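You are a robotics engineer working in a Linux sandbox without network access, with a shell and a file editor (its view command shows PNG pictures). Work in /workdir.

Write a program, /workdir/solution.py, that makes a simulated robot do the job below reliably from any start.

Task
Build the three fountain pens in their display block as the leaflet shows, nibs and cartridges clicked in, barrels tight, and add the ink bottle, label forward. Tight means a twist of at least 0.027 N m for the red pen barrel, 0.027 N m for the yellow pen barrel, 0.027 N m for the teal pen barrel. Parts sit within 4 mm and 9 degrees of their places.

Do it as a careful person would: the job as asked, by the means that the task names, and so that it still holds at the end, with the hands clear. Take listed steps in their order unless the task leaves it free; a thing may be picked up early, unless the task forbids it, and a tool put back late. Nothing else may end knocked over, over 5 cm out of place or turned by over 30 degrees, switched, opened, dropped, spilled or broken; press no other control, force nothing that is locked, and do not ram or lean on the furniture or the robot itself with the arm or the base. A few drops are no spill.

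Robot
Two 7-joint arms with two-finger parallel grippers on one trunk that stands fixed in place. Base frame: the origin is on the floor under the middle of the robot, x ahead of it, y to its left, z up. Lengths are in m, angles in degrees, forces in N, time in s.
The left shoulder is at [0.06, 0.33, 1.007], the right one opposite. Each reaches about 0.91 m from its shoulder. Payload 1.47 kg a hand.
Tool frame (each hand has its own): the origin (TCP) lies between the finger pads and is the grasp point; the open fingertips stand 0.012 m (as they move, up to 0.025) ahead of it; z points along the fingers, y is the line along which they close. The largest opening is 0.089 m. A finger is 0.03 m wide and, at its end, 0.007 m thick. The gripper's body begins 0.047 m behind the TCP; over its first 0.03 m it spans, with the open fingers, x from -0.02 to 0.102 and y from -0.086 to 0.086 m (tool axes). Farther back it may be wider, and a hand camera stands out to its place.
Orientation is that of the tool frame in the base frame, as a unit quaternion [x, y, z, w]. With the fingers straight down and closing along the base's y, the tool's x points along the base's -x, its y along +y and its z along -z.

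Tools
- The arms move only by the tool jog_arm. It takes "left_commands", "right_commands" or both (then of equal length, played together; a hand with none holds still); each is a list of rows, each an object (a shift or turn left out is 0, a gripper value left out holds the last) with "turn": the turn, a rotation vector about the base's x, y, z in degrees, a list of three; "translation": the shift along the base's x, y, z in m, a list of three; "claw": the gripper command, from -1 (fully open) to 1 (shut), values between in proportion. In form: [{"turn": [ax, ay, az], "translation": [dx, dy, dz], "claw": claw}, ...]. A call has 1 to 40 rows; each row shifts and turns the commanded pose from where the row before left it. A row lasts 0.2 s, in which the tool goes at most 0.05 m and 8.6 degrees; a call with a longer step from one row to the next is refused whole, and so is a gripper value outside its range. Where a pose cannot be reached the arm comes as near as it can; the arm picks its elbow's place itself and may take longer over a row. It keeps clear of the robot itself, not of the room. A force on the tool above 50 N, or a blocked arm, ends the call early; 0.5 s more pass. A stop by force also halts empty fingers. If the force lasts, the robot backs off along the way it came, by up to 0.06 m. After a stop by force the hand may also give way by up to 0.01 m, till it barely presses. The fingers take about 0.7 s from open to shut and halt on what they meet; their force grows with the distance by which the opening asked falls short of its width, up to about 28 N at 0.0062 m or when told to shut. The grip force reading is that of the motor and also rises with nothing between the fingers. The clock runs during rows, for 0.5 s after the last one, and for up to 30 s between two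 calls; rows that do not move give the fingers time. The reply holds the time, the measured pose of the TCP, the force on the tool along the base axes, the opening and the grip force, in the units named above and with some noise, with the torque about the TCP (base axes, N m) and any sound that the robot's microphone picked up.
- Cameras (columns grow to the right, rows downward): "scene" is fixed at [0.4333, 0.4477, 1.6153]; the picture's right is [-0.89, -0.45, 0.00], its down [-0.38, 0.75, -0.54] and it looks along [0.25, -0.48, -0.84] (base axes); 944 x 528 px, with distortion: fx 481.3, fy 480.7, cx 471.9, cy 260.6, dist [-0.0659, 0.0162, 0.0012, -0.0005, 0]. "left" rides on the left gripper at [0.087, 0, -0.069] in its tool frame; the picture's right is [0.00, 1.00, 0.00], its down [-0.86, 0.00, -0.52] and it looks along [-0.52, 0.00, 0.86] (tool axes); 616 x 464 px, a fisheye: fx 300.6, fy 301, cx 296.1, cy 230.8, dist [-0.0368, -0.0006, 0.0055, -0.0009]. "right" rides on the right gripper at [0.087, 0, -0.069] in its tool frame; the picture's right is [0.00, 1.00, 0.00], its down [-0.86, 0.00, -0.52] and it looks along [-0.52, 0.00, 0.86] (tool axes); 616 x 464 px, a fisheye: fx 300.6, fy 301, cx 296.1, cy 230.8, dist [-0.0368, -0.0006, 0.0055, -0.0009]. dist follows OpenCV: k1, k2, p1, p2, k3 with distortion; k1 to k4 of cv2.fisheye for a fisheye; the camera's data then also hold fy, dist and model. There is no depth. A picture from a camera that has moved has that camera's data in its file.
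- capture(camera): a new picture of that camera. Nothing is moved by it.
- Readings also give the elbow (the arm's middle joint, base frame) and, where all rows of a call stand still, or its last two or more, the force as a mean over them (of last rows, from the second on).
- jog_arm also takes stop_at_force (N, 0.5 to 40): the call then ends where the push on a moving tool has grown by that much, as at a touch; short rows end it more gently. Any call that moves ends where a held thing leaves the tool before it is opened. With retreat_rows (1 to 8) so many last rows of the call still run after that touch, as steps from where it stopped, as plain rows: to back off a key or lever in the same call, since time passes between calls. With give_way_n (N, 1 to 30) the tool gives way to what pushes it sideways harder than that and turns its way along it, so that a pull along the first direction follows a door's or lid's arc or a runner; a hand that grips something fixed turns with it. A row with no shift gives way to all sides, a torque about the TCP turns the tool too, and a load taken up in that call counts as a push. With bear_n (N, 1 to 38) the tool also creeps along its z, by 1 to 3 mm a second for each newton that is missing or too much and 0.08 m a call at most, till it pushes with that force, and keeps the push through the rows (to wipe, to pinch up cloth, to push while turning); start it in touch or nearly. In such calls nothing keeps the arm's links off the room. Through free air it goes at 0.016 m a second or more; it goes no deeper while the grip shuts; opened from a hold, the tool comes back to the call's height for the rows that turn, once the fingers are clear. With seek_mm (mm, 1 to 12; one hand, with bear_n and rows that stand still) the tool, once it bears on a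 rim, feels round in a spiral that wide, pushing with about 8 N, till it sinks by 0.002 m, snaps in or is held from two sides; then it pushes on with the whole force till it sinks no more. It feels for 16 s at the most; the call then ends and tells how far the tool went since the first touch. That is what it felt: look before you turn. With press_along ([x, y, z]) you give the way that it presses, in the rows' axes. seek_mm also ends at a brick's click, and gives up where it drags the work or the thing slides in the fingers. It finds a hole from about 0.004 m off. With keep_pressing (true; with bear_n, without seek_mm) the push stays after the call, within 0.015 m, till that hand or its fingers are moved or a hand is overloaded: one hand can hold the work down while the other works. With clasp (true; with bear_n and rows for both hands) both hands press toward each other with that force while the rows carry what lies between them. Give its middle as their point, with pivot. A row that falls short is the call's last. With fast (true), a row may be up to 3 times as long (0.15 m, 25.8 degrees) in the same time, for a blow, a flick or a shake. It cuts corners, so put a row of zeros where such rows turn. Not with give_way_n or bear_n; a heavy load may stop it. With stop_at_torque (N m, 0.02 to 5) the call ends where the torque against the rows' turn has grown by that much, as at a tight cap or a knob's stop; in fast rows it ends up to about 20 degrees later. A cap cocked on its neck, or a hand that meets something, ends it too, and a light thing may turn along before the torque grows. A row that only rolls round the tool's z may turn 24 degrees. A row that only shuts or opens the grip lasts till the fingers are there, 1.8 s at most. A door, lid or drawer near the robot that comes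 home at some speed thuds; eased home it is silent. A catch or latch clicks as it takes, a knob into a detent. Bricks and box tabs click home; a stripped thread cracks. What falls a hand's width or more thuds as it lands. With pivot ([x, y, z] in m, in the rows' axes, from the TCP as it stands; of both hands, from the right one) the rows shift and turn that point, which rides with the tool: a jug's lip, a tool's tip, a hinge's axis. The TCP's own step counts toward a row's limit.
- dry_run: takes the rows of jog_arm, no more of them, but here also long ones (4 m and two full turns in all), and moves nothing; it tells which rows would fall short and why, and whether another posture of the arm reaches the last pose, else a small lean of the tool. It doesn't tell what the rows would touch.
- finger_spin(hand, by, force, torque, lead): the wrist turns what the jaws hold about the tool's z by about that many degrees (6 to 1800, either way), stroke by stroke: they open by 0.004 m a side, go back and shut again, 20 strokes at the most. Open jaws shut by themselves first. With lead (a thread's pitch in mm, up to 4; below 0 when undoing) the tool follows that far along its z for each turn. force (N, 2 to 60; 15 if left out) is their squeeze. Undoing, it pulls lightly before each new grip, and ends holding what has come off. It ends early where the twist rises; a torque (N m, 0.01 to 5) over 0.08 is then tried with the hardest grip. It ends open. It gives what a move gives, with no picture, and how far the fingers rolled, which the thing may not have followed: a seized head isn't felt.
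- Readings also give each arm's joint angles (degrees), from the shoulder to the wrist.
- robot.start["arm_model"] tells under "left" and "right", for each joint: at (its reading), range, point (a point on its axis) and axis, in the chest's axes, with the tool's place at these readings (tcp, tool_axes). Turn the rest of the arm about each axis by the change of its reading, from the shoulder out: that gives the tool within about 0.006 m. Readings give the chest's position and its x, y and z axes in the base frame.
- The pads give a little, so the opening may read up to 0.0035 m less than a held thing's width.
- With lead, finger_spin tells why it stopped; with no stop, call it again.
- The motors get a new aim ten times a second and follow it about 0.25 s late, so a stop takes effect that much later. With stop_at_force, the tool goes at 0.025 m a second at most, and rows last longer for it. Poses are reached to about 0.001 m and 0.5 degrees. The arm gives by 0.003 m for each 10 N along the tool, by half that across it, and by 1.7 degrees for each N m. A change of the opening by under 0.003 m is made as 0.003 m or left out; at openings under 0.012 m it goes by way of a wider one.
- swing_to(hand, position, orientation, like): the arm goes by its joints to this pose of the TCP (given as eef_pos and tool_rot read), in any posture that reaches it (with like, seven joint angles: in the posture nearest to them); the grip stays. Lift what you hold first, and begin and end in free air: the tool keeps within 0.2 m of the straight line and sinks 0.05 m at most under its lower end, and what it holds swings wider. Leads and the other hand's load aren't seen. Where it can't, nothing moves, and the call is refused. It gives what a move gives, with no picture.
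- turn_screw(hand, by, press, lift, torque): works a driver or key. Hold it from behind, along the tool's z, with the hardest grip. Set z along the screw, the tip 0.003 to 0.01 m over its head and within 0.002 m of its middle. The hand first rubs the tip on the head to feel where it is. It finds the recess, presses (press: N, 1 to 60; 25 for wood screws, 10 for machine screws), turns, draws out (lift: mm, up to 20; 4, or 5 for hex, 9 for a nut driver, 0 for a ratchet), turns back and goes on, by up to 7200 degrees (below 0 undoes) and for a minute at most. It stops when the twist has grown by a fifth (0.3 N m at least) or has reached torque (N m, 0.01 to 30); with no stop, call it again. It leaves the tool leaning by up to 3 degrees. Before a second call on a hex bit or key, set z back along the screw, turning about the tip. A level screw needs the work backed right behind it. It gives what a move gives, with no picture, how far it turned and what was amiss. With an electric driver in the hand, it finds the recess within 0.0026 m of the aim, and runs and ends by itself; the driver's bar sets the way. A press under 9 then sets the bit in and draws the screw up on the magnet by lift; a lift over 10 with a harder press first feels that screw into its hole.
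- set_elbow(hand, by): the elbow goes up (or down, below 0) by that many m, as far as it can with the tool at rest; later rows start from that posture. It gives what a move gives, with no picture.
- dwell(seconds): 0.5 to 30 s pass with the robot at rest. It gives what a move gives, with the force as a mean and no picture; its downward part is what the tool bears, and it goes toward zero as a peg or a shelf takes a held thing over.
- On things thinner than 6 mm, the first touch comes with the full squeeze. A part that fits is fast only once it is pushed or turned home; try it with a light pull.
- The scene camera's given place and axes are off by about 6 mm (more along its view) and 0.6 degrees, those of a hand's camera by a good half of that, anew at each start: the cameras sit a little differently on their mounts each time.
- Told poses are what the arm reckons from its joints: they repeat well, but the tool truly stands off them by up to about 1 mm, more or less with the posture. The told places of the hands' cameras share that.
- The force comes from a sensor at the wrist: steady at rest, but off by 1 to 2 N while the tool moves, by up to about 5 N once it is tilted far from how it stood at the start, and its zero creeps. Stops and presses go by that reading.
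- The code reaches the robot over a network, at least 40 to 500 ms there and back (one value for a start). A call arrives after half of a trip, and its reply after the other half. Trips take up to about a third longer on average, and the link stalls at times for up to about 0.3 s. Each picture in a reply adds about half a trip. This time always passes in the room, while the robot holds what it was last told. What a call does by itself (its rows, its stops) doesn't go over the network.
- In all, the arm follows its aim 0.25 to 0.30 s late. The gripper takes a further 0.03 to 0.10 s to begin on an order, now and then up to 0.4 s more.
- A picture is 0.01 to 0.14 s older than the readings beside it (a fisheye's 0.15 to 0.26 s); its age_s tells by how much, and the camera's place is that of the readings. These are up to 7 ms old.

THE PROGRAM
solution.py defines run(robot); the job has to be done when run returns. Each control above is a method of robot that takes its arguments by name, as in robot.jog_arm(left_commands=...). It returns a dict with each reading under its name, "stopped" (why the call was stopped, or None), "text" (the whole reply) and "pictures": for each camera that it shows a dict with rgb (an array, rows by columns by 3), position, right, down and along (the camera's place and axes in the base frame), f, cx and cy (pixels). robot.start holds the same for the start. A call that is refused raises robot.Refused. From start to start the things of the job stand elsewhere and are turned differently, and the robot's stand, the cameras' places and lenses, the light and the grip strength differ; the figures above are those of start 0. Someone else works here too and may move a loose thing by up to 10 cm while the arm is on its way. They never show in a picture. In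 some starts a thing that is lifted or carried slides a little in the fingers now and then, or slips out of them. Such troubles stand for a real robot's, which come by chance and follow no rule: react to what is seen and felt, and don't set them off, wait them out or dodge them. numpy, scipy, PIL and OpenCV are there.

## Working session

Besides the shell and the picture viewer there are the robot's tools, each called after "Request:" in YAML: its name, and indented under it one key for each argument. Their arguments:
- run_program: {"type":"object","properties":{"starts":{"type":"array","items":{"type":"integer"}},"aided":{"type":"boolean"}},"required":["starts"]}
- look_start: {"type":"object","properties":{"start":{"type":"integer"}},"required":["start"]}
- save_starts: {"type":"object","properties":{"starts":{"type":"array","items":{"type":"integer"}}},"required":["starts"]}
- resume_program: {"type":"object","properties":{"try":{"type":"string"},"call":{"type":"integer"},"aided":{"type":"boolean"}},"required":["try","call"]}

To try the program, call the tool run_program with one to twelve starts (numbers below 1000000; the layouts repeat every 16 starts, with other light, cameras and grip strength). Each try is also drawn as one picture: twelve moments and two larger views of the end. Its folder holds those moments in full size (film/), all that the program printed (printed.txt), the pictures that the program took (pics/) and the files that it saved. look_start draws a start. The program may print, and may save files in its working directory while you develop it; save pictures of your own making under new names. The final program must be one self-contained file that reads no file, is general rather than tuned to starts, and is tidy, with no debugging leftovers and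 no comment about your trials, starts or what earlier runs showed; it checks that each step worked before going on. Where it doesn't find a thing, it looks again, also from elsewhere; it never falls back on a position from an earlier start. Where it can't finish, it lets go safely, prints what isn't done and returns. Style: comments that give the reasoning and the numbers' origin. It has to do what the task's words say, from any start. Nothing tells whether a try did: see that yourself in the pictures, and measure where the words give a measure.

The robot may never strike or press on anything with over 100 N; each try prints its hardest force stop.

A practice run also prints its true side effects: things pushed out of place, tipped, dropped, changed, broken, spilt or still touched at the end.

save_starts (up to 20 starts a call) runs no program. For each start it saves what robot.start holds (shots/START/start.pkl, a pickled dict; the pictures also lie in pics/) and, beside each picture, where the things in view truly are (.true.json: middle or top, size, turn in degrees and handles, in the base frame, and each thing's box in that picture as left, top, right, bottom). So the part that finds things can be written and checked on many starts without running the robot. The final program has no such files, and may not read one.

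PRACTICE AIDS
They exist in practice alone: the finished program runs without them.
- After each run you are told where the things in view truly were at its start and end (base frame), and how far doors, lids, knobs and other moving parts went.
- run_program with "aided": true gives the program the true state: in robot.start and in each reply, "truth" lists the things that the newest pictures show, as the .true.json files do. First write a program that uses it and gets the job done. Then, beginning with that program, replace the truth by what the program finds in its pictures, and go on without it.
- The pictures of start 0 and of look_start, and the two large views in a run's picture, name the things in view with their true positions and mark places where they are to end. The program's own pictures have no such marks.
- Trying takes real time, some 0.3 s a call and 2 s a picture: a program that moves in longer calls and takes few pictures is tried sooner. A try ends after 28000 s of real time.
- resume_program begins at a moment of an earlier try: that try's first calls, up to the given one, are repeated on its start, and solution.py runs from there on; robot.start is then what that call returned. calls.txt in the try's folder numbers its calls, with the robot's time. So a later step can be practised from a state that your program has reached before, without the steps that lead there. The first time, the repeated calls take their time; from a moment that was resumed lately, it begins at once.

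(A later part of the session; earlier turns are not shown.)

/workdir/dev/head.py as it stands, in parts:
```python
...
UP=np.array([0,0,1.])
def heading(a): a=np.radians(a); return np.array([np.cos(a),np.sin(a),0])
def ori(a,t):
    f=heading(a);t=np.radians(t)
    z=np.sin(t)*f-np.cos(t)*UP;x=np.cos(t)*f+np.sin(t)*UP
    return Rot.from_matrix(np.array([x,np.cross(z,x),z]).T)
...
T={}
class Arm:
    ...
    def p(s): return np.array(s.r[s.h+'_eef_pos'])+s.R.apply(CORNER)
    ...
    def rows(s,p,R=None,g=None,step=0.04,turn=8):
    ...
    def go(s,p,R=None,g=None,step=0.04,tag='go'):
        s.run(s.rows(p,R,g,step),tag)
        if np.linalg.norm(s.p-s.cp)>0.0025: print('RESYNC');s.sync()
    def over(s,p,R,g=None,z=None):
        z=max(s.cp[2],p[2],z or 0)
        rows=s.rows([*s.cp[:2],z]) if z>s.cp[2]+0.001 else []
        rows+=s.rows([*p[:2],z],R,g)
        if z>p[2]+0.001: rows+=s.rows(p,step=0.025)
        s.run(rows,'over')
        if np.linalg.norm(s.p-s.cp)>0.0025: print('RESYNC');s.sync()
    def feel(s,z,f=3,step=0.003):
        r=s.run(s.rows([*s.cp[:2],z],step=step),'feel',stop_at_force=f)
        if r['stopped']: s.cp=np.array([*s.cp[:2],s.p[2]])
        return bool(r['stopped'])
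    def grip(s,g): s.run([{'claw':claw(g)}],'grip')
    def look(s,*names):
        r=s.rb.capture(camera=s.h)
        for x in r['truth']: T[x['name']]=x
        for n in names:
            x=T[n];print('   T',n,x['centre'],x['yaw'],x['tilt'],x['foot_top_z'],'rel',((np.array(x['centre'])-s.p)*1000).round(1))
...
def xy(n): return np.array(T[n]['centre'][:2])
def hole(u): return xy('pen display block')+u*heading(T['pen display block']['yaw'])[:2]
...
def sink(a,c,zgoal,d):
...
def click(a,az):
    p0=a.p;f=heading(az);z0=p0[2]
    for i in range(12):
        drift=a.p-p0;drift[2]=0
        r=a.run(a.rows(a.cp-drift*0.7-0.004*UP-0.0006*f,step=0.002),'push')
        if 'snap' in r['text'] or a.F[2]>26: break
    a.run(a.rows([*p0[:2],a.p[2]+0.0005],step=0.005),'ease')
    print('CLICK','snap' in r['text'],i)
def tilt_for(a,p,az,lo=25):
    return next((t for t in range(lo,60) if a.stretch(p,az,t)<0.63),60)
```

```bash
cd /workdir; cut -c1-130 runs/017_start1/printed.txt | sed 's/ g 0.01.*//' | head -120
```

```text
   T teal pen cap [0.797, -0.038, 0.807] -77.0 0 [0.776, 0.838] rel [ -1.3  -0.  -14.6]
--- trial 0 S 0 [-0.0577  0.7979]
above l 25.0 p [ 0.7966 -0.0372  0.8211] e [ 0.4 -0.2  0.1] F [-1.1  0.1  0.6] M [ 0.02 -0.08  0.03]
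feel l 27.3 p [ 0.7964 -0.0374  0.8033] e [ 0.3 -0.4  5.3] F [-1.1 -0.5  1.4] M [-0.03 -0.08  0.02]
push l 28.3 p [ 0.7965 -0.0373  0.8033] e [ 0.4 -0.3  3. ] F [-1.9 -0.3  4.6] M [ 0.04 -0.01  0.03]
push l 29.3 p [ 0.7965 -0.0373  0.8033] e [ 0.9 -0.5  6. ] F [-1.6 -0.2  6.9] M [0.02 0.05 0.01]
push l 30.4 p [ 0.7964 -0.0373  0.8033] e [ 1.3 -0.8  9. ] F [-1.9  0.5  9.1] M [0.11 0.02 0.02]
   T teal pen cap [0.795, -0.038, 0.789] -77.0 1 [0.758, 0.82] rel [ -1.4  -0.7 -14.3]
--- trial 1 S 1 [-0.2393  0.7634]
above l 32.3 p [ 0.7961 -0.0367  0.8204] e [ 0.2  0.3 -0.6] F [-0.7  0.2  0.4] M [ 0.   -0.06  0.01]
feel l 34.6 p [ 0.7957 -0.0373  0.7977] e [-0.2 -0.3 -0.3] F [-0.8  0.1  0.5] M [-0.01 -0.06  0.02]
--- trial 2 S 0 [ 0.5464 -1.289 ]
above l 36.2 p [ 0.7972 -0.0391  0.8213] e [ 0.5 -0.   0.3] F [-0.8  0.1  0.4] M [ 0.01 -0.06  0.02]
feel l 37.6 p [ 0.7968 -0.0388  0.8137] e [ 0.1  0.3 15.7] F [-0.8  0.1  0.3] M [ 0.01 -0.06  0.02]
push l 38.7 p [ 0.7967 -0.0383  0.8107] e [-0.   0.8 -0. ] F [-1.   1.6  0.9] M [ 0.13 -0.04  0.02]
push l 39.7 p [ 0.797  -0.0383  0.8086] e [0.3 0.8 0.9] F [-2.1  2.5  1.6] M [0.2  0.01 0.04]
push l 40.8 p [ 0.7964 -0.0386  0.8046] e [-0.3  0.4 -0.1] F [-1.9  2.7  1.1] M [ 0.19  0.04 -0.01]
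push l 41.9 p [ 0.7969 -0.0385  0.8033] e [0.1 0.6 1.6] F [-1.9  3.5  2.6] M [ 0.19 -0.01 -0.01]
push l 42.9 p [ 0.7968 -0.0383  0.8033] e [0.5 0.5 4.6] F [-1.3  3.1  4.8] M [ 0.15 -0.07  0.  ]
push l 43.9 p [ 0.7968 -0.0383  0.8033] e [1.1 0.3 7.6] F [-2.4  3.7  7.6] M [ 0.18  0.01 -0.01]
push l 44.9 p [ 0.7963 -0.0381  0.8033] e [ 1.2  0.2 10.6] F [-1.9  3.9  9.3] M [ 0.16 -0.03 -0.01]
   T teal pen cap [0.796, -0.039, 0.789] -77.0 2 [0.757, 0.82] rel [ -0.3  -0.9 -14.3]
--- trial 3 S 1 [1.1732 0.764 ]
above l 46.9 p [ 0.7971 -0.0377  0.8218] e [-0.3 -0.7  0.8] F [-1.   0.1  0.5] M [ 0.02 -0.08  0.03]
feel l 49.1 p [ 0.7966 -0.0374  0.798 ] e [-0.8 -0.4  0. ] F [-1.   0.2  0.5] M [ 0.   -0.08  0.02]
--- trial 4 S 0 [-1.6195 -1.1735]
above l 50.8 p [ 0.794  -0.0395  0.8213] e [-0.6 -0.5  0.3] F [-0.9  0.2  0.2] M [-0.01 -0.09  0.01]
feel l 52.7 p [ 0.795  -0.0384  0.8069] e [0.5 0.6 8.9] F [-0.4  0.7  0.1] M [ 0.03 -0.13  0.01]
push l 53.7 p [ 0.7952 -0.0384  0.8045] e [0.6 0.6 0.6] F [1.5 1.2 0.7] M [ 0.07 -0.21  0.01]
push l 54.8 p [ 0.7954 -0.0383  0.8035] e [0.8 0.7 2.6] F [1.1 1.6 3. ] M [ 0.11 -0.18  0.02]
push l 55.8 p [ 0.7952 -0.0384  0.8035] e [1.2 0.3 5.6] F [0.2 2.7 5.5] M [ 0.15 -0.17  0.02]
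push l 56.8 p [ 0.7951 -0.0382  0.8034] e [1.6 0.3 8.5] F [0.4 2.5 7.9] M [ 0.11 -0.13  0.01]
push l 57.8 p [ 0.7952 -0.0383  0.8034] e [ 2.2 -0.2 11.5] F [-1.   3.  10.9] M [ 0.21 -0.01  0.02]
   T teal pen cap [0.794, -0.039, 0.789] -77.0 2 [0.758, 0.82] rel [ -1.2  -0.7 -14.4]
--- trial 5 S 1 [-0.2732 -1.9813]
above l 59.8 p [ 0.7953 -0.0403  0.8209] e [-0.6 -0.5 -0.1] F [-0.8  0.1  0.4] M [ 0.02 -0.06  0.02]
feel l 61.0 p [ 0.7949 -0.0403  0.8171] e [-1.  -0.5 19.1] F [-0.7  0.2  1. ] M [-0.02 -0.08  0.01]
helix l 69.2 p [ 0.795  -0.0383  0.7957] e [-0.9  1.5  1.4] F [-1.9  4.4  3.2] M [ 0.29  0.07 -0.03]
   T teal pen cap [0.795, -0.039, 0.781] -76.0 2 [0.75, 0.812] rel [ -0.   -0.7 -14.7]
--- trial 6 S 0 [0.3047 0.7397]
above l 71.2 p [ 0.7966 -0.0392  0.8195] e [ 0.1 -2.1 -1.5] F [-1.  -0.1  0.6] M [ 0.04 -0.08  0.05]
feel l 72.7 p [ 0.7967 -0.038   0.8134] e [ 0.2 -0.9 15.4] F [-1.6  0.6  0.8] M [ 0.03 -0.09  0.04]
push l 73.7 p [ 0.7963 -0.0379  0.8124] e [-0.3 -0.9  2. ] F [-3.   2.6  3.5] M [0.2  0.06 0.05]
push l 74.8 p [ 0.7961 -0.0376  0.8063] e [ 0.1 -0.8 -1.1] F [-1.4  2.1 -0.1] M [ 0.06 -0.03 -0.02]
push l 75.9 p [ 0.7964 -0.0376  0.8061] e [ 0.4 -0.8  1.7] F [-2.4  3.   1.3] M [0.19 0.01 0.  ]
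push l 76.9 p [ 0.7963 -0.0377  0.8031] e [ 0.3 -0.9  1.7] F [-2.7  2.9  1.6] M [0.2  0.07 0.  ]
push l 77.9 p [ 0.7964 -0.0377  0.8002] e [ 0.4 -0.9  1.8] F [-2.7  2.8  1.5] M [0.18 0.05 0.  ]
push l 79.0 p [ 0.7966 -0.0377  0.7965] e [ 0.6 -0.9  1.1] F [-2.7  2.8  1.6] M [0.21 0.08 0.01]
   T teal pen cap [0.796, -0.039, 0.782] -76.0 2 [0.751, 0.813] rel [ -0.6  -1.3 -14.5]
--- trial 7 S 1 [0.7525 0.2716]
above l 80.9 p [ 0.7977 -0.0398  0.8212] e [ 0.8 -2.3  0.2] F [-1.1  0.1  0.5] M [ 0.01 -0.09  0.03]
feel l 82.4 p [ 0.7977 -0.0385  0.8142] e [ 0.7 -0.9 16.2] F [-1.2  0.5  0.6] M [ 0.04 -0.06  0.03]
helix l 89.7 p [ 0.7974 -0.038   0.7954] e [ 0.4 -0.5  1. ] F [-2.3  3.1  1.9] M [ 0.2   0.04 -0.01]
   T teal pen cap [0.796, -0.039, 0.781] -76.0 0 [0.75, 0.812] rel [ -1.4  -1.  -14.4]
--- trial 8 S 0 [-0.2175  1.383 ]
above l 91.6 p [ 0.796  -0.0376  0.8204] e [ 0.  -1.2 -0.6] F [-0.8  0.2  0.5] M [ 0.01 -0.06  0.01]
feel l 93.8 p [ 0.7958 -0.0375  0.7966] e [-0.2 -1.1 -1.4] F [-0.9  0.2  0.4] M [-0.01 -0.1   0.02]
--- trial 9 S 1 [-0.7716 -1.1682]
above l 95.5 p [ 0.7951 -0.04    0.8198] e [-0.3 -1.  -1.2] F [-0.8  0.2  0.5] M [ 0.   -0.05  0.01]
feel l 97.0 p [ 0.7953 -0.0393  0.814 ] e [-0.1 -0.3 16. ] F [-1.   0.7  0.6] M [ 0.1  -0.05  0.03]
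helix l 104.2 p [ 0.7959 -0.0387  0.7954] e [0.5 0.2 1.2] F [-1.6  3.   2.7] M [ 0.18 -0.11  0.02]
   T teal pen cap [0.795, -0.039, 0.781] -75.0 0 [0.75, 0.812] rel [ -0.9  -0.3 -14.4]
--- trial 10 S 0 [-1.8502 -0.7593]
above l 106.1 p [ 0.7939 -0.04    0.8199] e [-0.4 -1.4 -1.1] F [-0.9  0.1  0.6] M [ 0.02 -0.05  0.02]
feel l 107.7 p [ 0.7954 -0.0393  0.8119] e [ 1.  -0.7 13.9] F [ 0.   1.8 -0.1] M [ 0.11 -0.21  0.03]
push l 108.7 p [ 0.7951 -0.0392  0.8111] e [ 0.7 -0.6  2.2] F [0.7 2.2 1.3] M [ 0.11 -0.22  0.02]
push l 109.8 p [ 0.7948 -0.0388  0.8077] e [ 0.5 -0.3  1.8] F [0.6 2.3 2. ] M [ 0.15 -0.16  0.01]
push l 110.8 p [ 0.7953 -0.0386  0.8067] e [ 1.  -0.1  3.8] F [1.4 2.4 2.7] M [ 0.17 -0.14 -0.01]
push l 111.8 p [ 0.7951 -0.0387  0.8035] e [ 1.3 -0.4  3.6] F [1.5 2.5 3.3] M [ 0.12 -0.23  0.  ]
push l 112.8 p [ 0.7951 -0.0387  0.8034] e [ 1.8 -0.7  6.5] F [0.2 3.1 5.9] M [ 0.18 -0.14  0.  ]
push l 113.9 p [ 0.7949 -0.0387  0.8036] e [ 2.1 -0.9  9.6] F [1.2 2.9 7.7] M [ 0.18 -0.16  0.  ]
push l 114.9 p [ 0.7949 -0.0386  0.8036] e [ 2.7 -1.1 12.6] F [ 0.2  3.7 10.5] M [ 0.19 -0.06 -0.02]
   T teal pen cap [0.794, -0.039, 0.789] -75.0 1 [0.758, 0.82] rel [ -0.9  -0.4 -14.6]
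--- trial 11 S 1 [1.1757 1.6179]
above l 116.9 p [ 0.7967 -0.0383  0.8213] e [-0.7 -2.1  0.3] F [-0.8  0.3  0.5] M [-0.01 -0.06  0.01]
feel l 118.5 p [ 0.7956 -0.0387  0.8127] e [-1.7 -2.5 14.7] F [-1.4  0.1  0.6] M [ 0.   -0.03  0.02]
helix l 124.2 p [ 0.7974 -0.0383  0.8087] e [ 0.1 -2.2 14.6] F [-1.  -0.5  2. ] M [-0.02 -0.03  0.06]
   T teal pen cap [0.796, -0.039, 0.794] -73.0 1 [0.763, 0.826] rel [ -1.4  -0.7 -14.7]
--- trial 12 S 0 [-0.7289  0.3296]
above l 125.7 p [ 0.7961 -0.0377  0.821 ] e [ 0.7 -0.2  0. ] F [-0.8  0.1  0.5] M [ 0.02 -0.04  0.01]
feel l 127.9 p [ 0.7954 -0.0381  0.7977] e [-0.1 -0.6 -0.3] F [-0.2 -1.2  0.6] M [-0.11 -0.11  0.01]
--- trial 13 S 1 [-0.39   -0.6985]
above l 129.6 p [ 0.7958 -0.0387  0.8207] e [ 0.  -0.2 -0.3] F [-0.9  0.1  0.6] M [ 0.02 -0.06  0.02]
feel l 131.8 p [ 0.7958 -0.0384  0.7976] e [ 0.   0.1 -0.4] F [-1.   0.3  0.5] M [ 0.01 -0.08  0.02]
(0, array([0.4, 0.6]), 0.8033, 0.8033, array([-1.9,  0.5,  9.1]))
(1, array([-0.1,  1.1]), 'direct')
(0, array([ 1. , -1.3]), 0.8137, 0.8033, array([-1.9,  3.9,  9.3]))
(1, array([0.9, 0.1]), 'direct')
(0, array([-2.2, -1.7]), 0.8069, 0.8034, array([-1. ,  3. , 10.9]))
(1, array([-0.9, -2.5]), 0.8171, 0.7957, array([-1.9,  4.4,  3.2]))
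(0, array([ 0.4, -1.4]), 0.8134, 0.7965, array([-2.7,  2.8,  1.6]))
(1, array([ 1.5, -2. ]), 0.8142, 0.7954, array([-2.3,  3.1,  1.9]))
(0, array([-0.2,  0.2]), 'direct')
(1, array([-1.1, -2.2]), 0.814, 0.7954, array([-1.6,  3. ,  2.7]))
(0, array([-2.3, -2.2]), 0.8119, 0.8036, array([ 0.2,  3.7, 10.5]))
(1, array([ 0.5, -0.5]), 0.8127, 0.8087, array([-1. , -0.5,  2. ]))
(0, array([-0.1,  0.1]), 'direct')
(1, array([-0.4, -0.9]), 'direct')
```

```bash
cd /workdir; cat > dev/exp3.py <<'E'
def run(robot):
    a=Arm(robot,'left');a.look('teal pen cap')
    rng=np.random.default_rng(3);c=np.array([0.7962,-0.0378]);az=-26.5;f=heading(az);res=[];ns=0
    for trial in range(18):
        ang=rng.uniform(0,6.28);o=0.0008*np.array([np.cos(ang),np.sin(ang)]);dy=(-3,0,3)[trial%3]
        print('--- trial',trial,o*1000,dy)
        a.run(a.rows([*a.cp[:2],0.816],step=0.008)+a.rows([*(c+o),0.816],ori(az+dy,32))+[{}],'above')
        off=a.p[:2]-c
        a.feel(0.799,4,0.003)
        if a.p[2]>0.806: a.feel(0.799,4,0.003)
        z0=a.p[2];a.look('teal pen cap');yaw=T['teal pen cap']['yaw']-T['pen display block']['yaw']
        if z0<0.801: res.append(((off*1000).round(1),dy,yaw,'direct'));continue
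        S=ns%2;ns+=1
        p0=a.p.copy();c0=a.cp.copy()
        if S==0:
            b=c0-0.003*UP-0.0006*f;rows=a.rows(b,step=0.002)
            for k in (3,6,3,0,-3,-6,-3,0): rows+=a.rows(b,ori(az+dy+k,32))+[{}]
            a.run(rows,'twist');out=a.p[2]
        else:
            a.grip(0.022);a.look('teal pen cap');out=T['teal pen cap']['foot_top_z'][0]
            a.go([*c,out+0.046],ori(az+T['pen display block']['yaw']-T['teal pen cap']['yaw'],32) if 0 else ori(az+T['teal pen cap']['yaw']-T['pen display block']['yaw'],32));a.grip(0)
        res.append(((off*1000).round(1),dy,yaw,'twist' if S==0 else 'release',float(round(z0,4)),float(round(out,4))))
    for r in res: print(r)
E
cat dev/head.py dev/exp3.py > solution.py
```

```text
(no output)
```

Request:
resume_program:
  try: "015_start1"
  call: 17
  aided: true

```text
start 1: the program ran to its end; ended at 116 s after 71 calls; force stops 0; side effects: wj pen teal cap is still touched; picture: runs/018_start1/film.png
truly, at the start (base frame, m): pen display block middle [0.791, -0.009, 0.756], turned -78.0 degrees; red pen cap middle [0.643, 0.234, 0.775], turned -103.0 degrees; yellow pen cap middle [0.63, 0.176, 0.775], turned -103.0 degrees; teal pen cap middle [0.657, 0.292, 0.775], turned -103.0 degrees; square ink bottle middle [0.607, -0.105, 0.77], turned -72.0 degrees; red nib unit middle [0.57, 0.19, 0.785], turned -103.0 degrees; red ink cartridge middle [0.671, -0.316, 0.769], turned -85.0 degrees; red pen barrel middle [0.725, -0.251, 0.785], turned -85.0 degrees; yellow nib unit middle [0.597, 0.306, 0.785], turned -103.0 degrees; yellow ink cartridge middle [0.666, -0.256, 0.769], turned -85.0 degrees; yellow pen barrel middle [0.731, -0.311, 0.785], turned -85.0 degrees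; teal nib unit middle [0.583, 0.248, 0.785], turned -103.0 degrees; teal ink cartridge middle [0.661, -0.196, 0.769], turned -85.0 degrees; teal pen barrel middle [0.72, -0.191, 0.785], turned -85.0 degrees; pen parts rack middle [0.696, -0.254, 0.75], turned -85.0 degrees
truly, at the end (base frame, m): pen display block middle [0.791, -0.009, 0.756], turned -78.0 degrees; red pen cap middle [0.643, 0.234, 0.775], turned -103.0 degrees; yellow pen cap middle [0.63, 0.176, 0.775], turned -103.0 degrees; teal pen cap middle [0.795, -0.039, 0.786], turned -73.0 degrees; square ink bottle middle [0.607, -0.105, 0.77], turned -72.0 degrees; red nib unit middle [0.57, 0.19, 0.785], turned -103.0 degrees; red ink cartridge middle [0.671, -0.316, 0.769], turned -85.0 degrees; red pen barrel middle [0.725, -0.251, 0.785], turned -85.0 degrees; yellow nib unit middle [0.597, 0.306, 0.785], turned -103.0 degrees; yellow ink cartridge middle [0.666, -0.256, 0.769], turned -85.0 degrees; yellow pen barrel middle [0.731, -0.311, 0.785], turned -85.0 degrees; teal nib unit middle [0.583, 0.248, 0.785], turned -103.0 degrees; teal ink cartridge middle [0.661, -0.196, 0.769], turned -85.0 degrees; teal pen barrel middle [0.72, -0.191, 0.785], turned -85.0 degrees; leaflet middle [0.997, 0.103, 0.873], turned -84.0 degrees; pen parts rack middle [0.696, -0.254, 0.75], turned -85.0 degrees
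p [ 0.7958 -0.0388  0.8159] e [-0.4 -0.3 -0.1] F [-1.1  0.2  0.6] M [ 0.   -0.08  0.01] g 0.0168 27.9 q [ 37  65 -20  51  24  34  -6]   1.7s
feel l 104.7 p [ 0.7954 -0.0378  0.7987] e [-0.7  0.8 -0.3] F [-1.9  2.5  1. ] M [ 0.12 -0.03 -0.01] g 0.0168 27.7 q [ 36  67 -20  51  24  33  -6]   1.9s
   T teal pen cap [0.795, -0.039, 0.784] -73.0 1 [0.753, 0.815] rel [ -0.4  -1.2 -14.7]
--- trial 15 [ 0.7693 -0.2194] -3
above l 106.5 p [ 0.7971 -0.0382  0.817 ] e [ 0.2 -0.2  1. ] F [-1.2  0.   0.7] M [ 0.03 -0.1   0.04] g 0.0168 27.5 q [ 34  65 -16  51  24  35 -14]   2.0s
feel l 108.3 p [ 0.7968 -0.0377  0.7988] e [-0.2  0.3 -0.2] F [-0.9  0.   0.5] M [ 0.03 -0.06  0.03] g 0.0168 28.2 q [ 34  66 -15  51  24  33 -14]   2.4s
   T teal pen cap [0.796, -0.039, 0.785] -79.0 0 [0.754, 0.816] rel [ -0.8  -1.3 -13.8]
--- trial 16 [-0.1699  0.7818] 0
above l 110.1 p [ 0.7956 -0.0373  0.8174] e [-0.4 -0.3  1.4] F [-0.9  0.3  0.3] M [-0.03 -0.09  0.  ] g 0.0168 27.9 q [ 35  64 -17  52  23  34 -10]   1.6s
feel l 112.0 p [ 0.7955 -0.0374  0.7998] e [-0.5 -0.4  0.8] F [-0.9  0.3  0.5] M [-0.01 -0.07  0.01] g 0.0168 27.3 q [ 35  66 -17  52  23  32 -10]   1.7s
   T teal pen cap [0.795, -0.038, 0.786] -76.0 0 [0.755, 0.817] rel [ -0.5  -0.6 -13.8]
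--- trial 17 [-0.4774 -0.6419] 3
above l 113.7 p [ 0.7956 -0.0385  0.8173] e [-0.1 -0.1  1.3] F [-1.   0.2  0.6] M [ 0.01 -0.07  0.01] g 0.0168 28.0 q [ 36  65 -19  52  22  34  -6]   1.5s
feel l 115.6 p [ 0.7954 -0.0378  0.8002] e [-0.4  0.6  1.2] F [-1.1  2.8  1. ] M [ 0.13 -0.05 -0.01] g 0.0168 28.5 q [ 36  66 -19  52  22  32  -6]   2.2s
   T teal pen cap [0.795, -0.039, 0.786] -73.0 0 [0.755, 0.817] rel [ -0.4  -1.2 -14.2]
(array([0.4, 0.2]), -3, -2.0, 'direct')
(array([0.5, 0.9]), 0, 1.0, 'twist', 0.8033, 0.7999)
(array([-0.1, -0.9]), 3, 4.0, 'direct')
(array([-0.8, -0.5]), -3, -2.0, 'release', 0.8035, 0.75)
(array([0.4, 0.2]), 0, 1.0, 'twist', 0.8037, 0.801)
(array([-0.2,  0.4]), 3, 4.0, 'direct')
(array([-1. , -0.3]), -3, -2.0, 'release', 0.8038, 0.75)
(array([0.2, 0.8]), 0, 0.0, 'twist', 0.8037, 0.8008)
(array([-0.7, -1.3]), 3, 4.0, 'direct')
(array([0.5, 0.2]), -3, -2.0, 'release', 0.8039, 0.75)
(array([-1. ,  0.3]), 0, 2.0, 'direct')
(array([-0.9,  0. ]), 3, 5.0, 'twist', 0.8035, 0.8002)
(array([-1.2, -0.2]), -3, -1.0, 'direct')
(array([-1.1, -0.4]), 0, 2.0, 'direct')
(array([-0.4, -1. ]), 3, 5.0, 'direct')
(array([ 0.9, -0.4]), -3, -1.0, 'direct')
(array([-0.6,  0.5]), 0, 2.0, 'direct')
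(array([-0.6, -0.7]), 3, 5.0, 'direct')
```

```bash
cd /workdir; cat > dev/exp4.py <<'E'
def run(robot):
    L,Rt=Arm(robot,'left'),Arm(robot,'right');L.look();Rt.look()
    U={'red':-0.09,'yellow':-0.03,'teal':0.03};first=True
    for kind,a,zg,foot,zrim,depth,d,order in (
            ('ink cartridge',Rt,0.773,0.745,0.829,0.0035,0.0012,('red','yellow','teal')),('pen barrel',Rt,0.793,0.745,0.829,0.005,0.0007,('red','yellow','teal'))):
        for col in order:
            n=col+' '+kind;print('=====',n);H=hole(U[col]);by=T['pen display block']['yaw']
            hold=zg-foot;zh=(0.862 if kind=='pen barrel' else zrim)+hold+0.008
            az=a.az(H);t=tilt_for(a,[*H,zh],az,30)
            if not first:
                az0=a.az(xy(n))
                print('tilt',t,az,az0)
                a.over(np.array([*xy(n),0.85]),ori(az0,t),0.03,z=0.92);a.look(n)
                a.go([*xy(n),zg+0.025]);a.feel(zg,4,0.005);a.grip(0)
                a.go([*a.cp[:2],zg+0.035],step=0.012);a.look(n)
                a.over(np.array([*H,zh]),ori(az,t),z=0.87+hold);a.look(n)
                H=xy(col+{'nib unit':' pen cap','ink cartridge':' nib unit','pen barrel':' ink cartridge'}[kind])
                a.go([*(a.cp[:2]+H-xy(n)),zh-0.004])
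            first=False
            if kind=='pen barrel':
                a.feel(zrim+hold-0.008,2.5,0.004)
                if a.p[2]>zrim+hold-0.003:
                    p0=a.p
                    for k in range(3):
                        a.run(a.rows(a.cp-0.003*UP-0.0006*heading(az),step=0.002),'bpush')
                        if a.p[2]<zrim+hold-0.003: break
                    a.look(n)
                    a.run(a.rows([*p0[:2],a.p[2]+0.0005],step=0.005),'ease')
            ok=sink(a,H,zrim+hold-depth,d)
            if not ok: return
            if kind in('nib unit','ink cartridge'): click(a,az)
            a.grip(0.03);a.go([*a.cp[:2],a.cp[2]+0.04],step=0.02);a.look(n)
E
cat dev/head.py dev/exp4.py > solution.py
```

```text
(no output)
```

Request:
resume_program:
  try: "015_start1"
  call: 143
  aided: true

```text
start 1: the program ran to its end; ended at 320 s after 112 calls; force stops 0; side effects: none; picture: runs/019_start1/film.png
truly, at the start (base frame, m): pen display block middle [0.791, -0.009, 0.756], turned -78.0 degrees; red pen cap middle [0.643, 0.234, 0.775], turned -103.0 degrees; yellow pen cap middle [0.63, 0.176, 0.775], turned -103.0 degrees; teal pen cap middle [0.657, 0.292, 0.775], turned -103.0 degrees; square ink bottle middle [0.607, -0.105, 0.77], turned -72.0 degrees; red nib unit middle [0.57, 0.19, 0.785], turned -103.0 degrees; red ink cartridge middle [0.671, -0.316, 0.769], turned -85.0 degrees; red pen barrel middle [0.725, -0.251, 0.785], turned -85.0 degrees; yellow nib unit middle [0.597, 0.306, 0.785], turned -103.0 degrees; yellow ink cartridge middle [0.666, -0.256, 0.769], turned -85.0 degrees; yellow pen barrel middle [0.731, -0.311, 0.785], turned -85.0 degrees; teal nib unit middle [0.583, 0.248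, 0.785], turned -103.0 degrees; teal ink cartridge middle [0.661, -0.196, 0.769], turned -85.0 degrees; teal pen barrel middle [0.72, -0.191, 0.785], turned -85.0 degrees; pen parts rack middle [0.696, -0.254, 0.75], turned -85.0 degrees
truly, at the end (base frame, m): pen display block middle [0.791, -0.009, 0.756], turned -78.0 degrees; red pen cap middle [0.772, 0.079, 0.781], turned -77.0 degrees; yellow pen cap middle [0.783, 0.021, 0.781], turned -76.0 degrees; teal pen cap middle [0.796, -0.039, 0.781], turned -77.0 degrees; square ink bottle middle [0.607, -0.105, 0.77], turned -72.0 degrees; red nib unit middle [0.773, 0.079, 0.808], turned -78.0 degrees; red ink cartridge middle [0.773, 0.079, 0.836], turned -56.0 degrees; red pen barrel middle [0.773, 0.079, 0.863], turned -62.0 degrees; yellow nib unit middle [0.785, 0.021, 0.808], turned -78.0 degrees; yellow ink cartridge middle [0.785, 0.021, 0.836], turned -67.0 degrees; yellow pen barrel middle [0.785, 0.021, 0.863], turned -60.0 degrees; teal nib unit middle [0.797, -0.038, 0.808], turned -80.0 degrees; teal ink cartridge middle [0.798, -0.038, 0.836], turned -79.0 degrees; teal pen barrel middle [0.798, -0.038, 0.863], turned -76.0 degrees; pen parts rack middle [0.615, 0.241, 0.765], turned -103.0 degrees; leaflet middle [0.997, 0.103, 0.873], turned -84.0 degrees
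F [ 0.2 -0.1  0.1] M [-0.02  0.07  0.01] g 0.0159 28.1 q [23 55  6 57 -6 38  2]   1.7s
SUNK after 0
grip r 301.7 p [0.7848 0.0212 0.873 ] e [0.  0.9 1. ] F [0.4 0.  0.4] M [-0.03  0.08  0.  ] g 0.03 0.1 q [23 55  6 57 -6 38  2]   0.9s
go r 302.7 p [0.7847 0.0209 0.9123] e [-0.1  0.5  0.3] F [ 0.  -0.2  0.1] M [0.01 0.01 0.01] g 0.03 0.0 q [23 54  6 53 -6 44  2]   0.6s
   T yellow pen barrel [0.785, 0.021, 0.863] -60.0 0 [0.823, 0.903] rel [  0.3   0.1 -49.3]
===== teal pen barrel
tilt 30 21.584052262329447 11.893033099142464
over r 305.4 p [ 0.7197 -0.1914  0.8511] e [-0.3 -0.4  1.1] F [0.4 0.2 0.1] M [-0.03  0.08 -0.01] g 0.03 0.1 q [ 10  29   2 106  -3  16   2]   1.6s
   T teal pen barrel [0.72, -0.191, 0.785] -85.0 0 [0.745, 0.825] rel [  0.3   0.4 -66.1]
go r 306.6 p [ 0.7198 -0.1906  0.8195] e [-0.2  0.4  1.5] F [ 0.2 -0.2  0.3] M [0.   0.06 0.01] g 0.03 0.0 q [ 10  32   2 106  -3  12   2]   0.5s
feel r 308.2 p [ 0.7202 -0.1903  0.7941] e [0.2 0.7 1.1] F [0.3 0.  0.5] M [-0.02  0.09  0.01] g 0.03 0.0 q [ 10  35   2 106  -3   9   2]   1.0s
grip r 309.4 p [ 0.7202 -0.1903  0.7942] e [0.2 0.7 1.2] F [ 0.1 -0.1  0.6] M [0.01 0.05 0.02] g 0.0156 28.4 q [ 10  35   2 106  -3   9   2]   0.9s
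go r 310.6 p [ 0.7197 -0.1909  0.8286] e [-0.3  0.1  0.6] F [0.2 0.1 0.4] M [-0.04  0.07 -0.01] g 0.0156 27.3 q [ 10  31   2 106  -3  13   2]   1.1s
   T teal pen barrel [0.719, -0.191, 0.82] -85.0 1 [0.779, 0.86] rel [-0.7 -0.1 -8.6]
over r 313.1 p [ 0.7966 -0.0371  0.919 ] e [-0.7  1.2  1. ] F [ 0.4  0.2 -0.2] M [-0.04  0.05 -0.02] g 0.0156 28.2 q [18 49  6 60 -5 41  2]   2.3s
   T teal pen barrel [0.796, -0.038, 0.91] -75.0 1 [0.87, 0.95] rel [-0.6 -0.9 -9. ]
go r 314.1 p [ 0.798  -0.0371  0.9156] e [-0.2  1.3  1.6] F [0.4 0.  0.3] M [-0.04  0.1   0.01] g 0.0156 28.2 q [18 50  5 60 -5 41  2]   0.8s
feel r 317.4 p [ 0.7979 -0.037   0.8714] e [-0.3  1.3  2.4] F [0.3 0.2 1.2] M [-0.02  0.1   0.01] g 0.0156 28.4 q [18 52  5 63 -6 36  2] STOP  3.4s
feel r 318.2 p [ 0.7979 -0.0371  0.8714] e [-0.3  1.2 -0.6] F [ 0.2 -0.1  0.9] M [0.01 0.09 0.02] g 0.0156 27.6 q [18 52  5 63 -6 36  2]   1.2s
SUNK after 0
grip r 319.2 p [ 0.7978 -0.0371  0.8719] e [-0.4  1.2 -0.1] F [ 0.3 -0.1  0.6] M [-0.02  0.08  0.01] g 0.0297 0.0 q [18 52  5 63 -6 36  2]   1.0s
go r 320.3 p [ 0.7977 -0.037   0.9126] e [-0.5  1.3  0.6] F [0.1 0.  0.3] M [-0.02  0.05  0.  ] g 0.0297 0.1 q [18 50  5 60 -5 41  2]   0.6s
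   T teal pen barrel [0.798, -0.038, 0.863] -76.0 0 [0.823, 0.903] rel [  0.3  -1.  -49.6]
```

```bash
cd /workdir; cut -c1-200 runs/019_start1/printed.txt | sed 's/ g 0.0[0-9]* [0-9.]* q \[[^]]*\]//' | head -150
```

```text
===== red ink cartridge
feel r 184.5 p [0.7733 0.0796 0.8535] e [-0.1  0.2  0. ] F [ 0.2 -0.3  0.6] M [0.01 0.07 0.03]   1.8s
SUNK after 0
push r 185.7 p [0.7728 0.0795 0.8516] e [-0.   0.4  2.1] F [ 0.2 -0.3  3. ] M [0.   0.07 0.03]   1.6s
push r 186.9 p [0.7731 0.0794 0.8504] e [0.5 0.5 4.9] F [ 0.1 -0.4  5.2] M [0.02 0.06 0.03]   1.3s
push r 188.2 p [0.7723 0.0791 0.8459] e [0.1 0.3 4.4] F [ 0.3 -0.4  4.5] M [0.03 0.07 0.03]   1.4s
push r 189.4 p [0.773  0.0792 0.8449] e [0.6 0.4 7.4] F [ 0.3 -0.6  7.3] M [0.05 0.08 0.05]   2.5s
push r 190.7 p [0.7735 0.0794 0.8442] e [ 1.4  0.6 10.7] F [ 0.2 -0.5  9.5] M [0.03 0.08 0.03]   1.7s
push r 191.9 p [0.7735 0.0795 0.8436] e [ 2.1  0.8 14.1] F [ 0.  -0.5 12.1] M [0.02 0.08 0.03]   1.8s
push r 193.1 p [0.7729 0.0791 0.8389] e [ 2.2  0.6 13.4] F [-0.2 -0.5 11.5] M [0.   0.11 0.03]  ['heard: snap'] 3.6s
ease r 194.5 p [0.7724 0.0788 0.8393] e [-0.9 -0.8 -0. ] F [ 0.3 -0.2  0.3] M [0.06 0.07 0.04]   3.1s
CLICK True 6
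grip r 195.5 p [0.7726 0.079  0.8394] e [-0.7 -0.6  0.1] F [ 0.2 -0.6  0.4] M [0.05 0.07 0.04]   1.0s
go r 196.6 p [0.7724 0.079  0.8801] e [-0.9 -0.6  0.8] F [ 0.7 -0.7 -0.3] M [0.1  0.08 0.07]   0.7s
   T red ink cartridge [0.773, 0.079, 0.836] -56.0 0 [0.812, 0.86] rel [  0.6  -0.  -44.1]
===== yellow ink cartridge
tilt 30 25.79874876957849 6.962046265609274
over r 200.1 p [ 0.6652 -0.2569  0.8507] e [-0.8 -0.9  0.7] F [ 0.4 -0.3  0.2] M [0.03 0.08 0.02]   3.9s
   T yellow ink cartridge [0.666, -0.256, 0.769] -85.0 0 [0.745, 0.793] rel [  0.8   0.9 -81.7]
go r 201.3 p [ 0.666  -0.2564  0.7982] e [ 0.  -0.4  0.2] F [ 0.5 -0.2  0.6] M [0.   0.12 0.01]   0.9s
feel r 202.9 p [ 0.666  -0.2568  0.773 ] e [ 0.  -0.8 -0. ] F [ 0.4 -0.3  0.4] M [0.01 0.1  0.02]   1.3s
grip r 204.1 p [ 0.6659 -0.2566  0.7729] e [-0.1 -0.6 -0.1] F [0.3 0.3 0.4] M [0.02 0.1  0.02]   2.5s
go r 205.3 p [ 0.6656 -0.2572  0.8085] e [-0.4 -1.2  0.5] F [ 0.2 -0.4  0.3] M [0.03 0.07 0.02]   2.3s
   T yellow ink cartridge [0.666, -0.257, 0.805] -85.0 0 [0.781, 0.829] rel [ 0.4  0.2 -3.5]
over r 208.8 p [0.7838 0.0195 0.8652] e [-1.  -0.8  0.2] F [ 0.6 -0.6  0.2] M [0.06 0.1  0.04]   3.2s
   T yellow ink cartridge [0.784, 0.019, 0.861] -67.0 0 [0.837, 0.885] rel [ 0.2 -0.5 -4.2]
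go r 209.8 p [0.7853 0.0215 0.862 ] e [-0.4 -0.8  1. ] F [ 0.2 -0.5  0.7] M [0.03 0.08 0.03]   1.2s
feel r 211.2 p [0.785  0.0215 0.8542] e [-0.7 -0.8  0.7] F [ 0.4 -0.4  0.8] M [0.02 0.12 0.04]   1.8s
SUNK after 0
push r 212.4 p [0.7847 0.0211 0.8517] e [-0.5 -1.   2.2] F [ 0.4 -0.4  3.2] M [0.01 0.11 0.04]   1.4s
push r 213.8 p [0.7848 0.0218 0.8501] e [-0.2 -0.4  4.6] F [ 0.6 -0.5  5.1] M [0.02 0.13 0.05]   1.5s
push r 215.0 p [0.7844 0.0213 0.8456] e [-0.2 -0.5  4.1] F [ 0.5 -0.5  4.9] M [0.01 0.1  0.04]   2.2s
push r 216.2 p [0.7851 0.0214 0.8451] e [ 0.6 -0.3  7.6] F [ 0.3 -0.6  7.3] M [0.01 0.11 0.04]   1.5s
push r 217.5 p [0.7852 0.0218 0.8438] e [ 1.3  0.2 10.3] F [ 0.3 -0.5  9.3] M [0.   0.1  0.02]   2.7s
push r 218.7 p [0.7854 0.0218 0.8433] e [ 2.2  0.7 13.8] F [ 0.1 -0.6 11.9] M [0.   0.07 0.02]   1.7s
push r 219.9 p [0.7842 0.0213 0.8386] e [ 1.8  0.6 13.1] F [-0.1 -0.6 11.4] M [0.   0.11 0.03]  ['heard: snap'] 1.9s
ease r 222.0 p [0.7844 0.021  0.8415] e [-0.6 -0.5  2.3] F [ 0.4 -0.3  0. ] M [0.02 0.07 0.02]   2.8s
CLICK True 6
grip r 224.0 p [0.7843 0.0213 0.8402] e [-0.7 -0.2  1. ] F [ 0.2 -0.4  0.4] M [0.02 0.07 0.02]   1.5s
go r 225.0 p [0.7847 0.021  0.8799] e [-0.4 -0.5  0.7] F [ 0.6 -0.6  0.1] M [0.05 0.1  0.06]   0.9s
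   T yellow ink cartridge [0.785, 0.021, 0.836] -68.0 0 [0.812, 0.86] rel [  0.3  -0.  -43.9]
===== teal ink cartridge
tilt 30 21.584052262329447 12.47832685920651
over r 228.2 p [ 0.6606 -0.1963  0.8518] e [-0.4  0.7  1.8] F [ 0.3 -0.3  0.3] M [0.02 0.07 0.02]   2.0s
   T teal ink cartridge [0.661, -0.197, 0.769] -85.0 0 [0.745, 0.793] rel [  0.4  -0.7 -82.8]
go r 229.3 p [ 0.6605 -0.1972  0.7995] e [-0.5 -0.2  1.5] F [ 0.1 -0.3  0.5] M [0.01 0.07 0.01]   0.6s
feel r 230.9 p [ 0.6604 -0.1969  0.7739] e [-0.6  0.1  0.9] F [ 0.5 -0.4  0.4] M [0.03 0.11 0.03]   1.0s
grip r 232.2 p [ 0.6604 -0.1969  0.7739] e [-0.6  0.1  0.9] F [ 0.3 -0.2  0.6] M [0.01 0.09 0.01]   1.0s
go r 233.4 p [ 0.6605 -0.1971  0.8099] e [-0.5 -0.1  1.9] F [ 0.3 -0.2  0.4] M [0.   0.07 0.01]   1.2s
   T teal ink cartridge [0.66, -0.197, 0.805] -86.0 0 [0.781, 0.829] rel [-0.5  0.1 -4.9]
over r 236.5 p [ 0.7969 -0.0376  0.8655] e [-0.4  0.7  0.5] F [ 0.3 -0.3  0.3] M [0.   0.08 0.01]   3.5s
   T teal ink cartridge [0.797, -0.038, 0.861] -77.0 0 [0.837, 0.885] rel [ 0.1 -0.4 -4.5]
go r 237.4 p [ 0.7965 -0.0376  0.8623] e [-0.8  0.7  1.3] F [ 0.4 -0.3  0.7] M [0.02 0.1  0.03]   1.4s
feel r 238.9 p [ 0.7966 -0.0377  0.8547] e [-0.7  0.6  1.2] F [ 0.3 -0.2  0.4] M [0.   0.08 0.02]   2.5s
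SUNK after 0
push r 240.1 p [ 0.7962 -0.0381  0.8528] e [-0.5  0.4  3.3] F [ 0.2 -0.1  3. ] M [0.   0.06 0.01]   1.6s
push r 241.3 p [ 0.7966 -0.0383  0.8515] e [0.2 0.3 6. ] F [ 0.3 -0.2  5.2] M [-0.01  0.1   0.02]   1.6s
push r 242.6 p [ 0.7957 -0.0378  0.8469] e [-0.1  0.6  5.4] F [ 0.1 -0.3  4.9] M [0.   0.07 0.02]   1.6s
push r 243.8 p [ 0.7961 -0.0381  0.8461] e [0.2 0.4 8.6] F [ 0.2 -0.3  7.2] M [0.   0.07 0.01]   1.6s
push r 245.0 p [ 0.7964 -0.0375  0.8454] e [ 0.8  1.  11.9] F [ 0.1 -0.3  9.7] M [-0.02  0.08  0.01]   1.9s
push r 246.3 p [ 0.7976 -0.0376  0.8445] e [ 2.4  1.2 15. ] F [-0.1 -0.4 12.8] M [-0.01  0.1   0.01]   1.7s
push r 247.5 p [ 0.796  -0.038   0.8398] e [ 2.1  1.2 14.3] F [ 0.  -0.1 11.5] M [0.01 0.11 0.01]  ['heard: snap'] 1.7s
ease r 248.9 p [ 0.7962 -0.0376  0.8414] e [-0.4  0.1  1. ] F [ 0.3 -0.1  0.3] M [-0.02  0.08  0.  ]   2.0s
CLICK True 6
grip r 249.9 p [ 0.7963 -0.0375  0.8415] e [-0.3  0.2  1.1] F [ 0.5 -0.3  0.5] M [0.01 0.11 0.02]   1.1s
go r 251.0 p [ 0.7961 -0.0377  0.8815] e [-0.5  0.   1.1] F [0.4 0.  0.2] M [-0.02  0.07  0.  ]   1.4s
   T teal ink cartridge [0.797, -0.038, 0.836] -79.0 0 [0.812, 0.86] rel [  0.9  -0.3 -45.5]
===== red pen barrel
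tilt 34 29.866713647663815 6.764736928119326
over r 253.7 p [ 0.7255 -0.251   0.8518] e [-0.5 -0.   1.8] F [ 0.1 -0.1  0.5] M [-0.02  0.07  0.  ]   1.7s
   T red pen barrel [0.726, -0.251, 0.785] -85.0 0 [0.745, 0.825] rel [  0.5   0.  -66.8]
go r 254.7 p [ 0.7256 -0.2506  0.8201] e [-0.4  0.4  2.1] F [-0.3  0.3  0.4] M [-0.05  0.   -0.02]   0.8s
feel r 256.3 p [ 0.7251 -0.2505  0.7941] e [-0.9  0.5  1.1] F [0.2 0.  0.7] M [-0.03  0.1  -0.01]   1.0s
grip r 257.6 p [ 0.7251 -0.2506  0.7955] e [-0.9  0.4  2.5] F [0.2 0.2 0.9] M [-0.02  0.09 -0.01]   1.0s
go r 258.8 p [ 0.7253 -0.2505  0.8304] e [-0.7  0.5  2.4] F [0.1 0.  0.1] M [-0.02  0.05 -0.01]   2.1s
   T red pen barrel [0.726, -0.251, 0.82] -85.0 1 [0.78, 0.86] rel [  0.7  -0.5 -10.4]
over r 262.4 p [0.7721 0.0793 0.9204] e [-0.2  0.3  2.4] F [0.2 0.  0.2] M [-0.03  0.06 -0.01]   3.3s
   T red pen barrel [0.773, 0.079, 0.91] -62.0 1 [0.87, 0.95] rel [  0.9  -0.3 -10.4]
go r 263.3 p [0.7723 0.0787 0.9156] e [-0.  -0.3  1.6] F [ 0.4 -0.2  0.3] M [-0.01  0.08  0.02]   0.8s
feel r 266.2 p [0.7725 0.0791 0.8794] e [ 0.2  0.1 10.4] F [0.2 0.1 1. ] M [-0.05  0.08 -0.01] STOP  3.9s
bpush r 267.3 p [0.7721 0.079  0.8794] e [0.3 0.3 3. ] F [0.3 0.2 3.8] M [-0.01  0.1   0.01]   1.7s
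bpush r 268.3 p [0.7721 0.0796 0.8792] e [0.8 1.2 5.8] F [0.  0.2 6. ] M [0.04 0.06 0.01]   1.6s
bpush r 269.3 p [0.7719 0.0796 0.8791] e [1.1 1.4 8.7] F [0.  0.4 7.9] M [0.05 0.07 0.  ]   1.9s
   T red pen barrel [0.772, 0.079, 0.869] -62.0 1 [0.829, 0.909] rel [  0.1  -0.6 -10.1]
ease r 270.5 p [0.7722 0.0799 0.8793] e [-0.2  0.8 -0.3] F [0.1 0.  1.3] M [-0.01  0.04  0.  ]   1.7s
feel r 271.9 p [0.7724 0.08   0.8793] e [-0.   0.9  7.3] F [ 0.2 -0.1  1.3] M [-0.01  0.08  0.01] STOP  2.1s
peck r 273.9 p [0.7708 0.08   0.8822] e [-1.3  1.5  0.9] F [0.5 0.  0.1] M [-0.02  0.09  0.01]   2.4s
feel r 275.5 p [0.7716 0.0796 0.8784] e [-0.6  1.1  6.4] F [ 0.1  0.1 -0.3] M [-0.04  0.04 -0.02] STOP  2.1s
peck r 277.5 p [0.7721 0.0796 0.8811] e [ 0.3  0.5 -0.2] F [0.2 0.  0.2] M [-0.04  0.07  0.  ]   2.4s
feel r 280.2 p [0.7714 0.0795 0.8729] e [-0.4  0.4  0.9] F [0.3 0.1 1.2] M [-0.02  0.06  0.01] STOP  3.9s
SUNK after 2
grip r 282.1 p [0.7716 0.0795 0.8739] e [-0.2  0.4  1. ] F [ 0.3 -0.1  0.4] M [-0.03  0.08  0.01]   1.3s
go r 283.1 p [0.7712 0.0798 0.9129] e [-0.6  0.6 -0. ] F [ 0.3 -0.1 -0.1] M [-0.01  0.05  0.01]   0.6s
   T red pen barrel [0.773, 0.079, 0.863] -62.0 0 [0.823, 0.903] rel [  1.8  -0.8 -49.9]
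===== yellow pen barrel
tilt 30 25.79874876957849 1.6219508218408916
over r 286.6 p [ 0.7302 -0.3105  0.8513] e [-0.8  0.5  1.3] F [ 0.1 -0.1  0.2] M [-0.01  0.04  0.01]   2.0s
   T yellow pen barrel [0.731, -0.311, 0.785] -85.0 0 [0.745, 0.825] rel [  0.8  -0.5 -66.3]
go r 287.8 p [ 0.7307 -0.311   0.8189] e [-0.3  0.   0.9] F [0.4 0.1 0.3] M [-0.04  0.08 -0.02]   0.9s
feel r 289.4 p [ 0.731  -0.3109  0.7941] e [0.  0.1 1.1] F [0.5 0.1 0.5] M [-0.04  0.12 -0.01]   0.9s
grip r 290.7 p [ 0.7309 -0.3108  0.7939] e [-0.1  0.2  0.9] F [0.4 0.1 0.5] M [-0.04  0.1  -0.02]   1.0s
go r 291.9 p [ 0.7304 -0.3107  0.8291] e [-0.6  0.3  1.1] F [0.4 0.2 0.2] M [-0.05  0.09 -0.02]   1.5s
   T yellow pen barrel [0.73, -0.311, 0.82] -85.0 0 [0.78, 0.86] rel [-0.4 -0.3 -9.1]
over r 295.4 p [0.7847 0.0218 0.9185] e [-0.1  1.5  0.5] F [ 0.3 -0.3  0.2] M [0.01 0.07 0.02]   3.3s
   T yellow pen barrel [0.785, 0.021, 0.91] -61.0 0 [0.87, 0.95] rel [ 0.3 -0.8 -8.5]
go r 296.4 p [0.7848 0.0209 0.9143] e [0.1 0.5 0.3] F [ 0.3 -0.3  0.1] M [0.01 0.07 0.02]   0.7s
feel r 299.4 p [0.7848 0.0212 0.8715] e [-0.   0.8  2.5] F [ 0.3 -0.1  2. ] M [-0.03  0.08  0.01]   2.8s
feel r 300.6 p [0.7845 0.021  0.8718] e [-0.3  0.6 -0.2] F [ 0.2 -0.1  0.1] M [-0.02  0.07  0.01]   1.7s
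SUNK after 0
grip r 301.7 p [0.7848 0.0212 0.873 ] e [0.  0.9 1. ] F [0.4 0.  0.4] M [-0.03  0.08  0.  ]   0.9s
go r 302.7 p [0.7847 0.0209 0.9123] e [-0.1  0.5  0.3] F [ 0.  -0.2  0.1] M [0.01 0.01 0.01]   0.6s
   T yellow pen barrel [0.785, 0.021, 0.863] -60.0 0 [0.823, 0.903] rel [  0.3   0.1 -49.3]
===== teal pen barrel
tilt 30 21.584052262329447 11.893033099142464
over r 305.4 p [ 0.7197 -0.1914  0.8511] e [-0.3 -0.4  1.1] F [0.4 0.2 0.1] M [-0.03  0.08 -0.01]   1.6s
   T teal pen barrel [0.72, -0.191, 0.785] -85.0 0 [0.745, 0.825] rel [  0.3   0.4 -66.1]
go r 306.6 p [ 0.7198 -0.1906  0.8195] e [-0.2  0.4  1.5] F [ 0.2 -0.2  0.3] M [0.   0.06 0.01]   0.5s
feel r 308.2 p [ 0.7202 -0.1903  0.7941] e [0.2 0.7 1.1] F [0.3 0.  0.5] M [-0.02  0.09  0.01]   1.0s
grip r 309.4 p [ 0.7202 -0.1903  0.7942] e [0.2 0.7 1.2] F [ 0.1 -0.1  0.6] M [0.01 0.05 0.02]   0.9s
go r 310.6 p [ 0.7197 -0.1909  0.8286] e [-0.3  0.1  0.6] F [0.2 0.1 0.4] M [-0.04  0.07 -0.01]   1.1s
   T teal pen barrel [0.719, -0.191, 0.82] -85.0 1 [0.779, 0.86] rel [-0.7 -0.1 -8.6]
over r 313.1 p [ 0.7966 -0.0371  0.919 ] e [-0.7  1.2  1. ] F [ 0.4  0.2 -0.2] M [-0.04  0.05 -0.02]   2.3s
   T teal pen barrel [0.796, -0.038, 0.91] -75.0 1 [0.87, 0.95] rel [-0.6 -0.9 -9. ]
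go r 314.1 p [ 0.798  -0.0371  0.9156] e [-0.2  1.3  1.6] F [0.4 0.  0.3] M [-0.04  0.1   0.01]   0.8s
feel r 317.4 p [ 0.7979 -0.037   0.8714] e [-0.3  1.3  2.4] F [0.3 0.2 1.2] M [-0.02  0.1   0.01] STOP  3.4s
feel r 318.2 p [ 0.7979 -0.0371  0.8714] e [-0.3  1.2 -0.6] F [ 0.2 -0.1  0.9] M [0.01 0.09 0.02]   1.2s
SUNK after 0
grip r 319.2 p [ 0.7978 -0.0371  0.8719] e [-0.4  1.2 -0.1] F [ 0.3 -0.1  0.6] M [-0.02  0.08  0.01]   1.0s
go r 320.3 p [ 0.7977 -0.037   0.9126] e [-0.5  1.3  0.6] F [0.1 0.  0.3] M [-0.02  0.05  0.  ]   0.6s
   T teal pen barrel [0.798, -0.038, 0.863] -76.0 0 [0.823, 0.903] rel [  0.3  -1.  -49.6]
```

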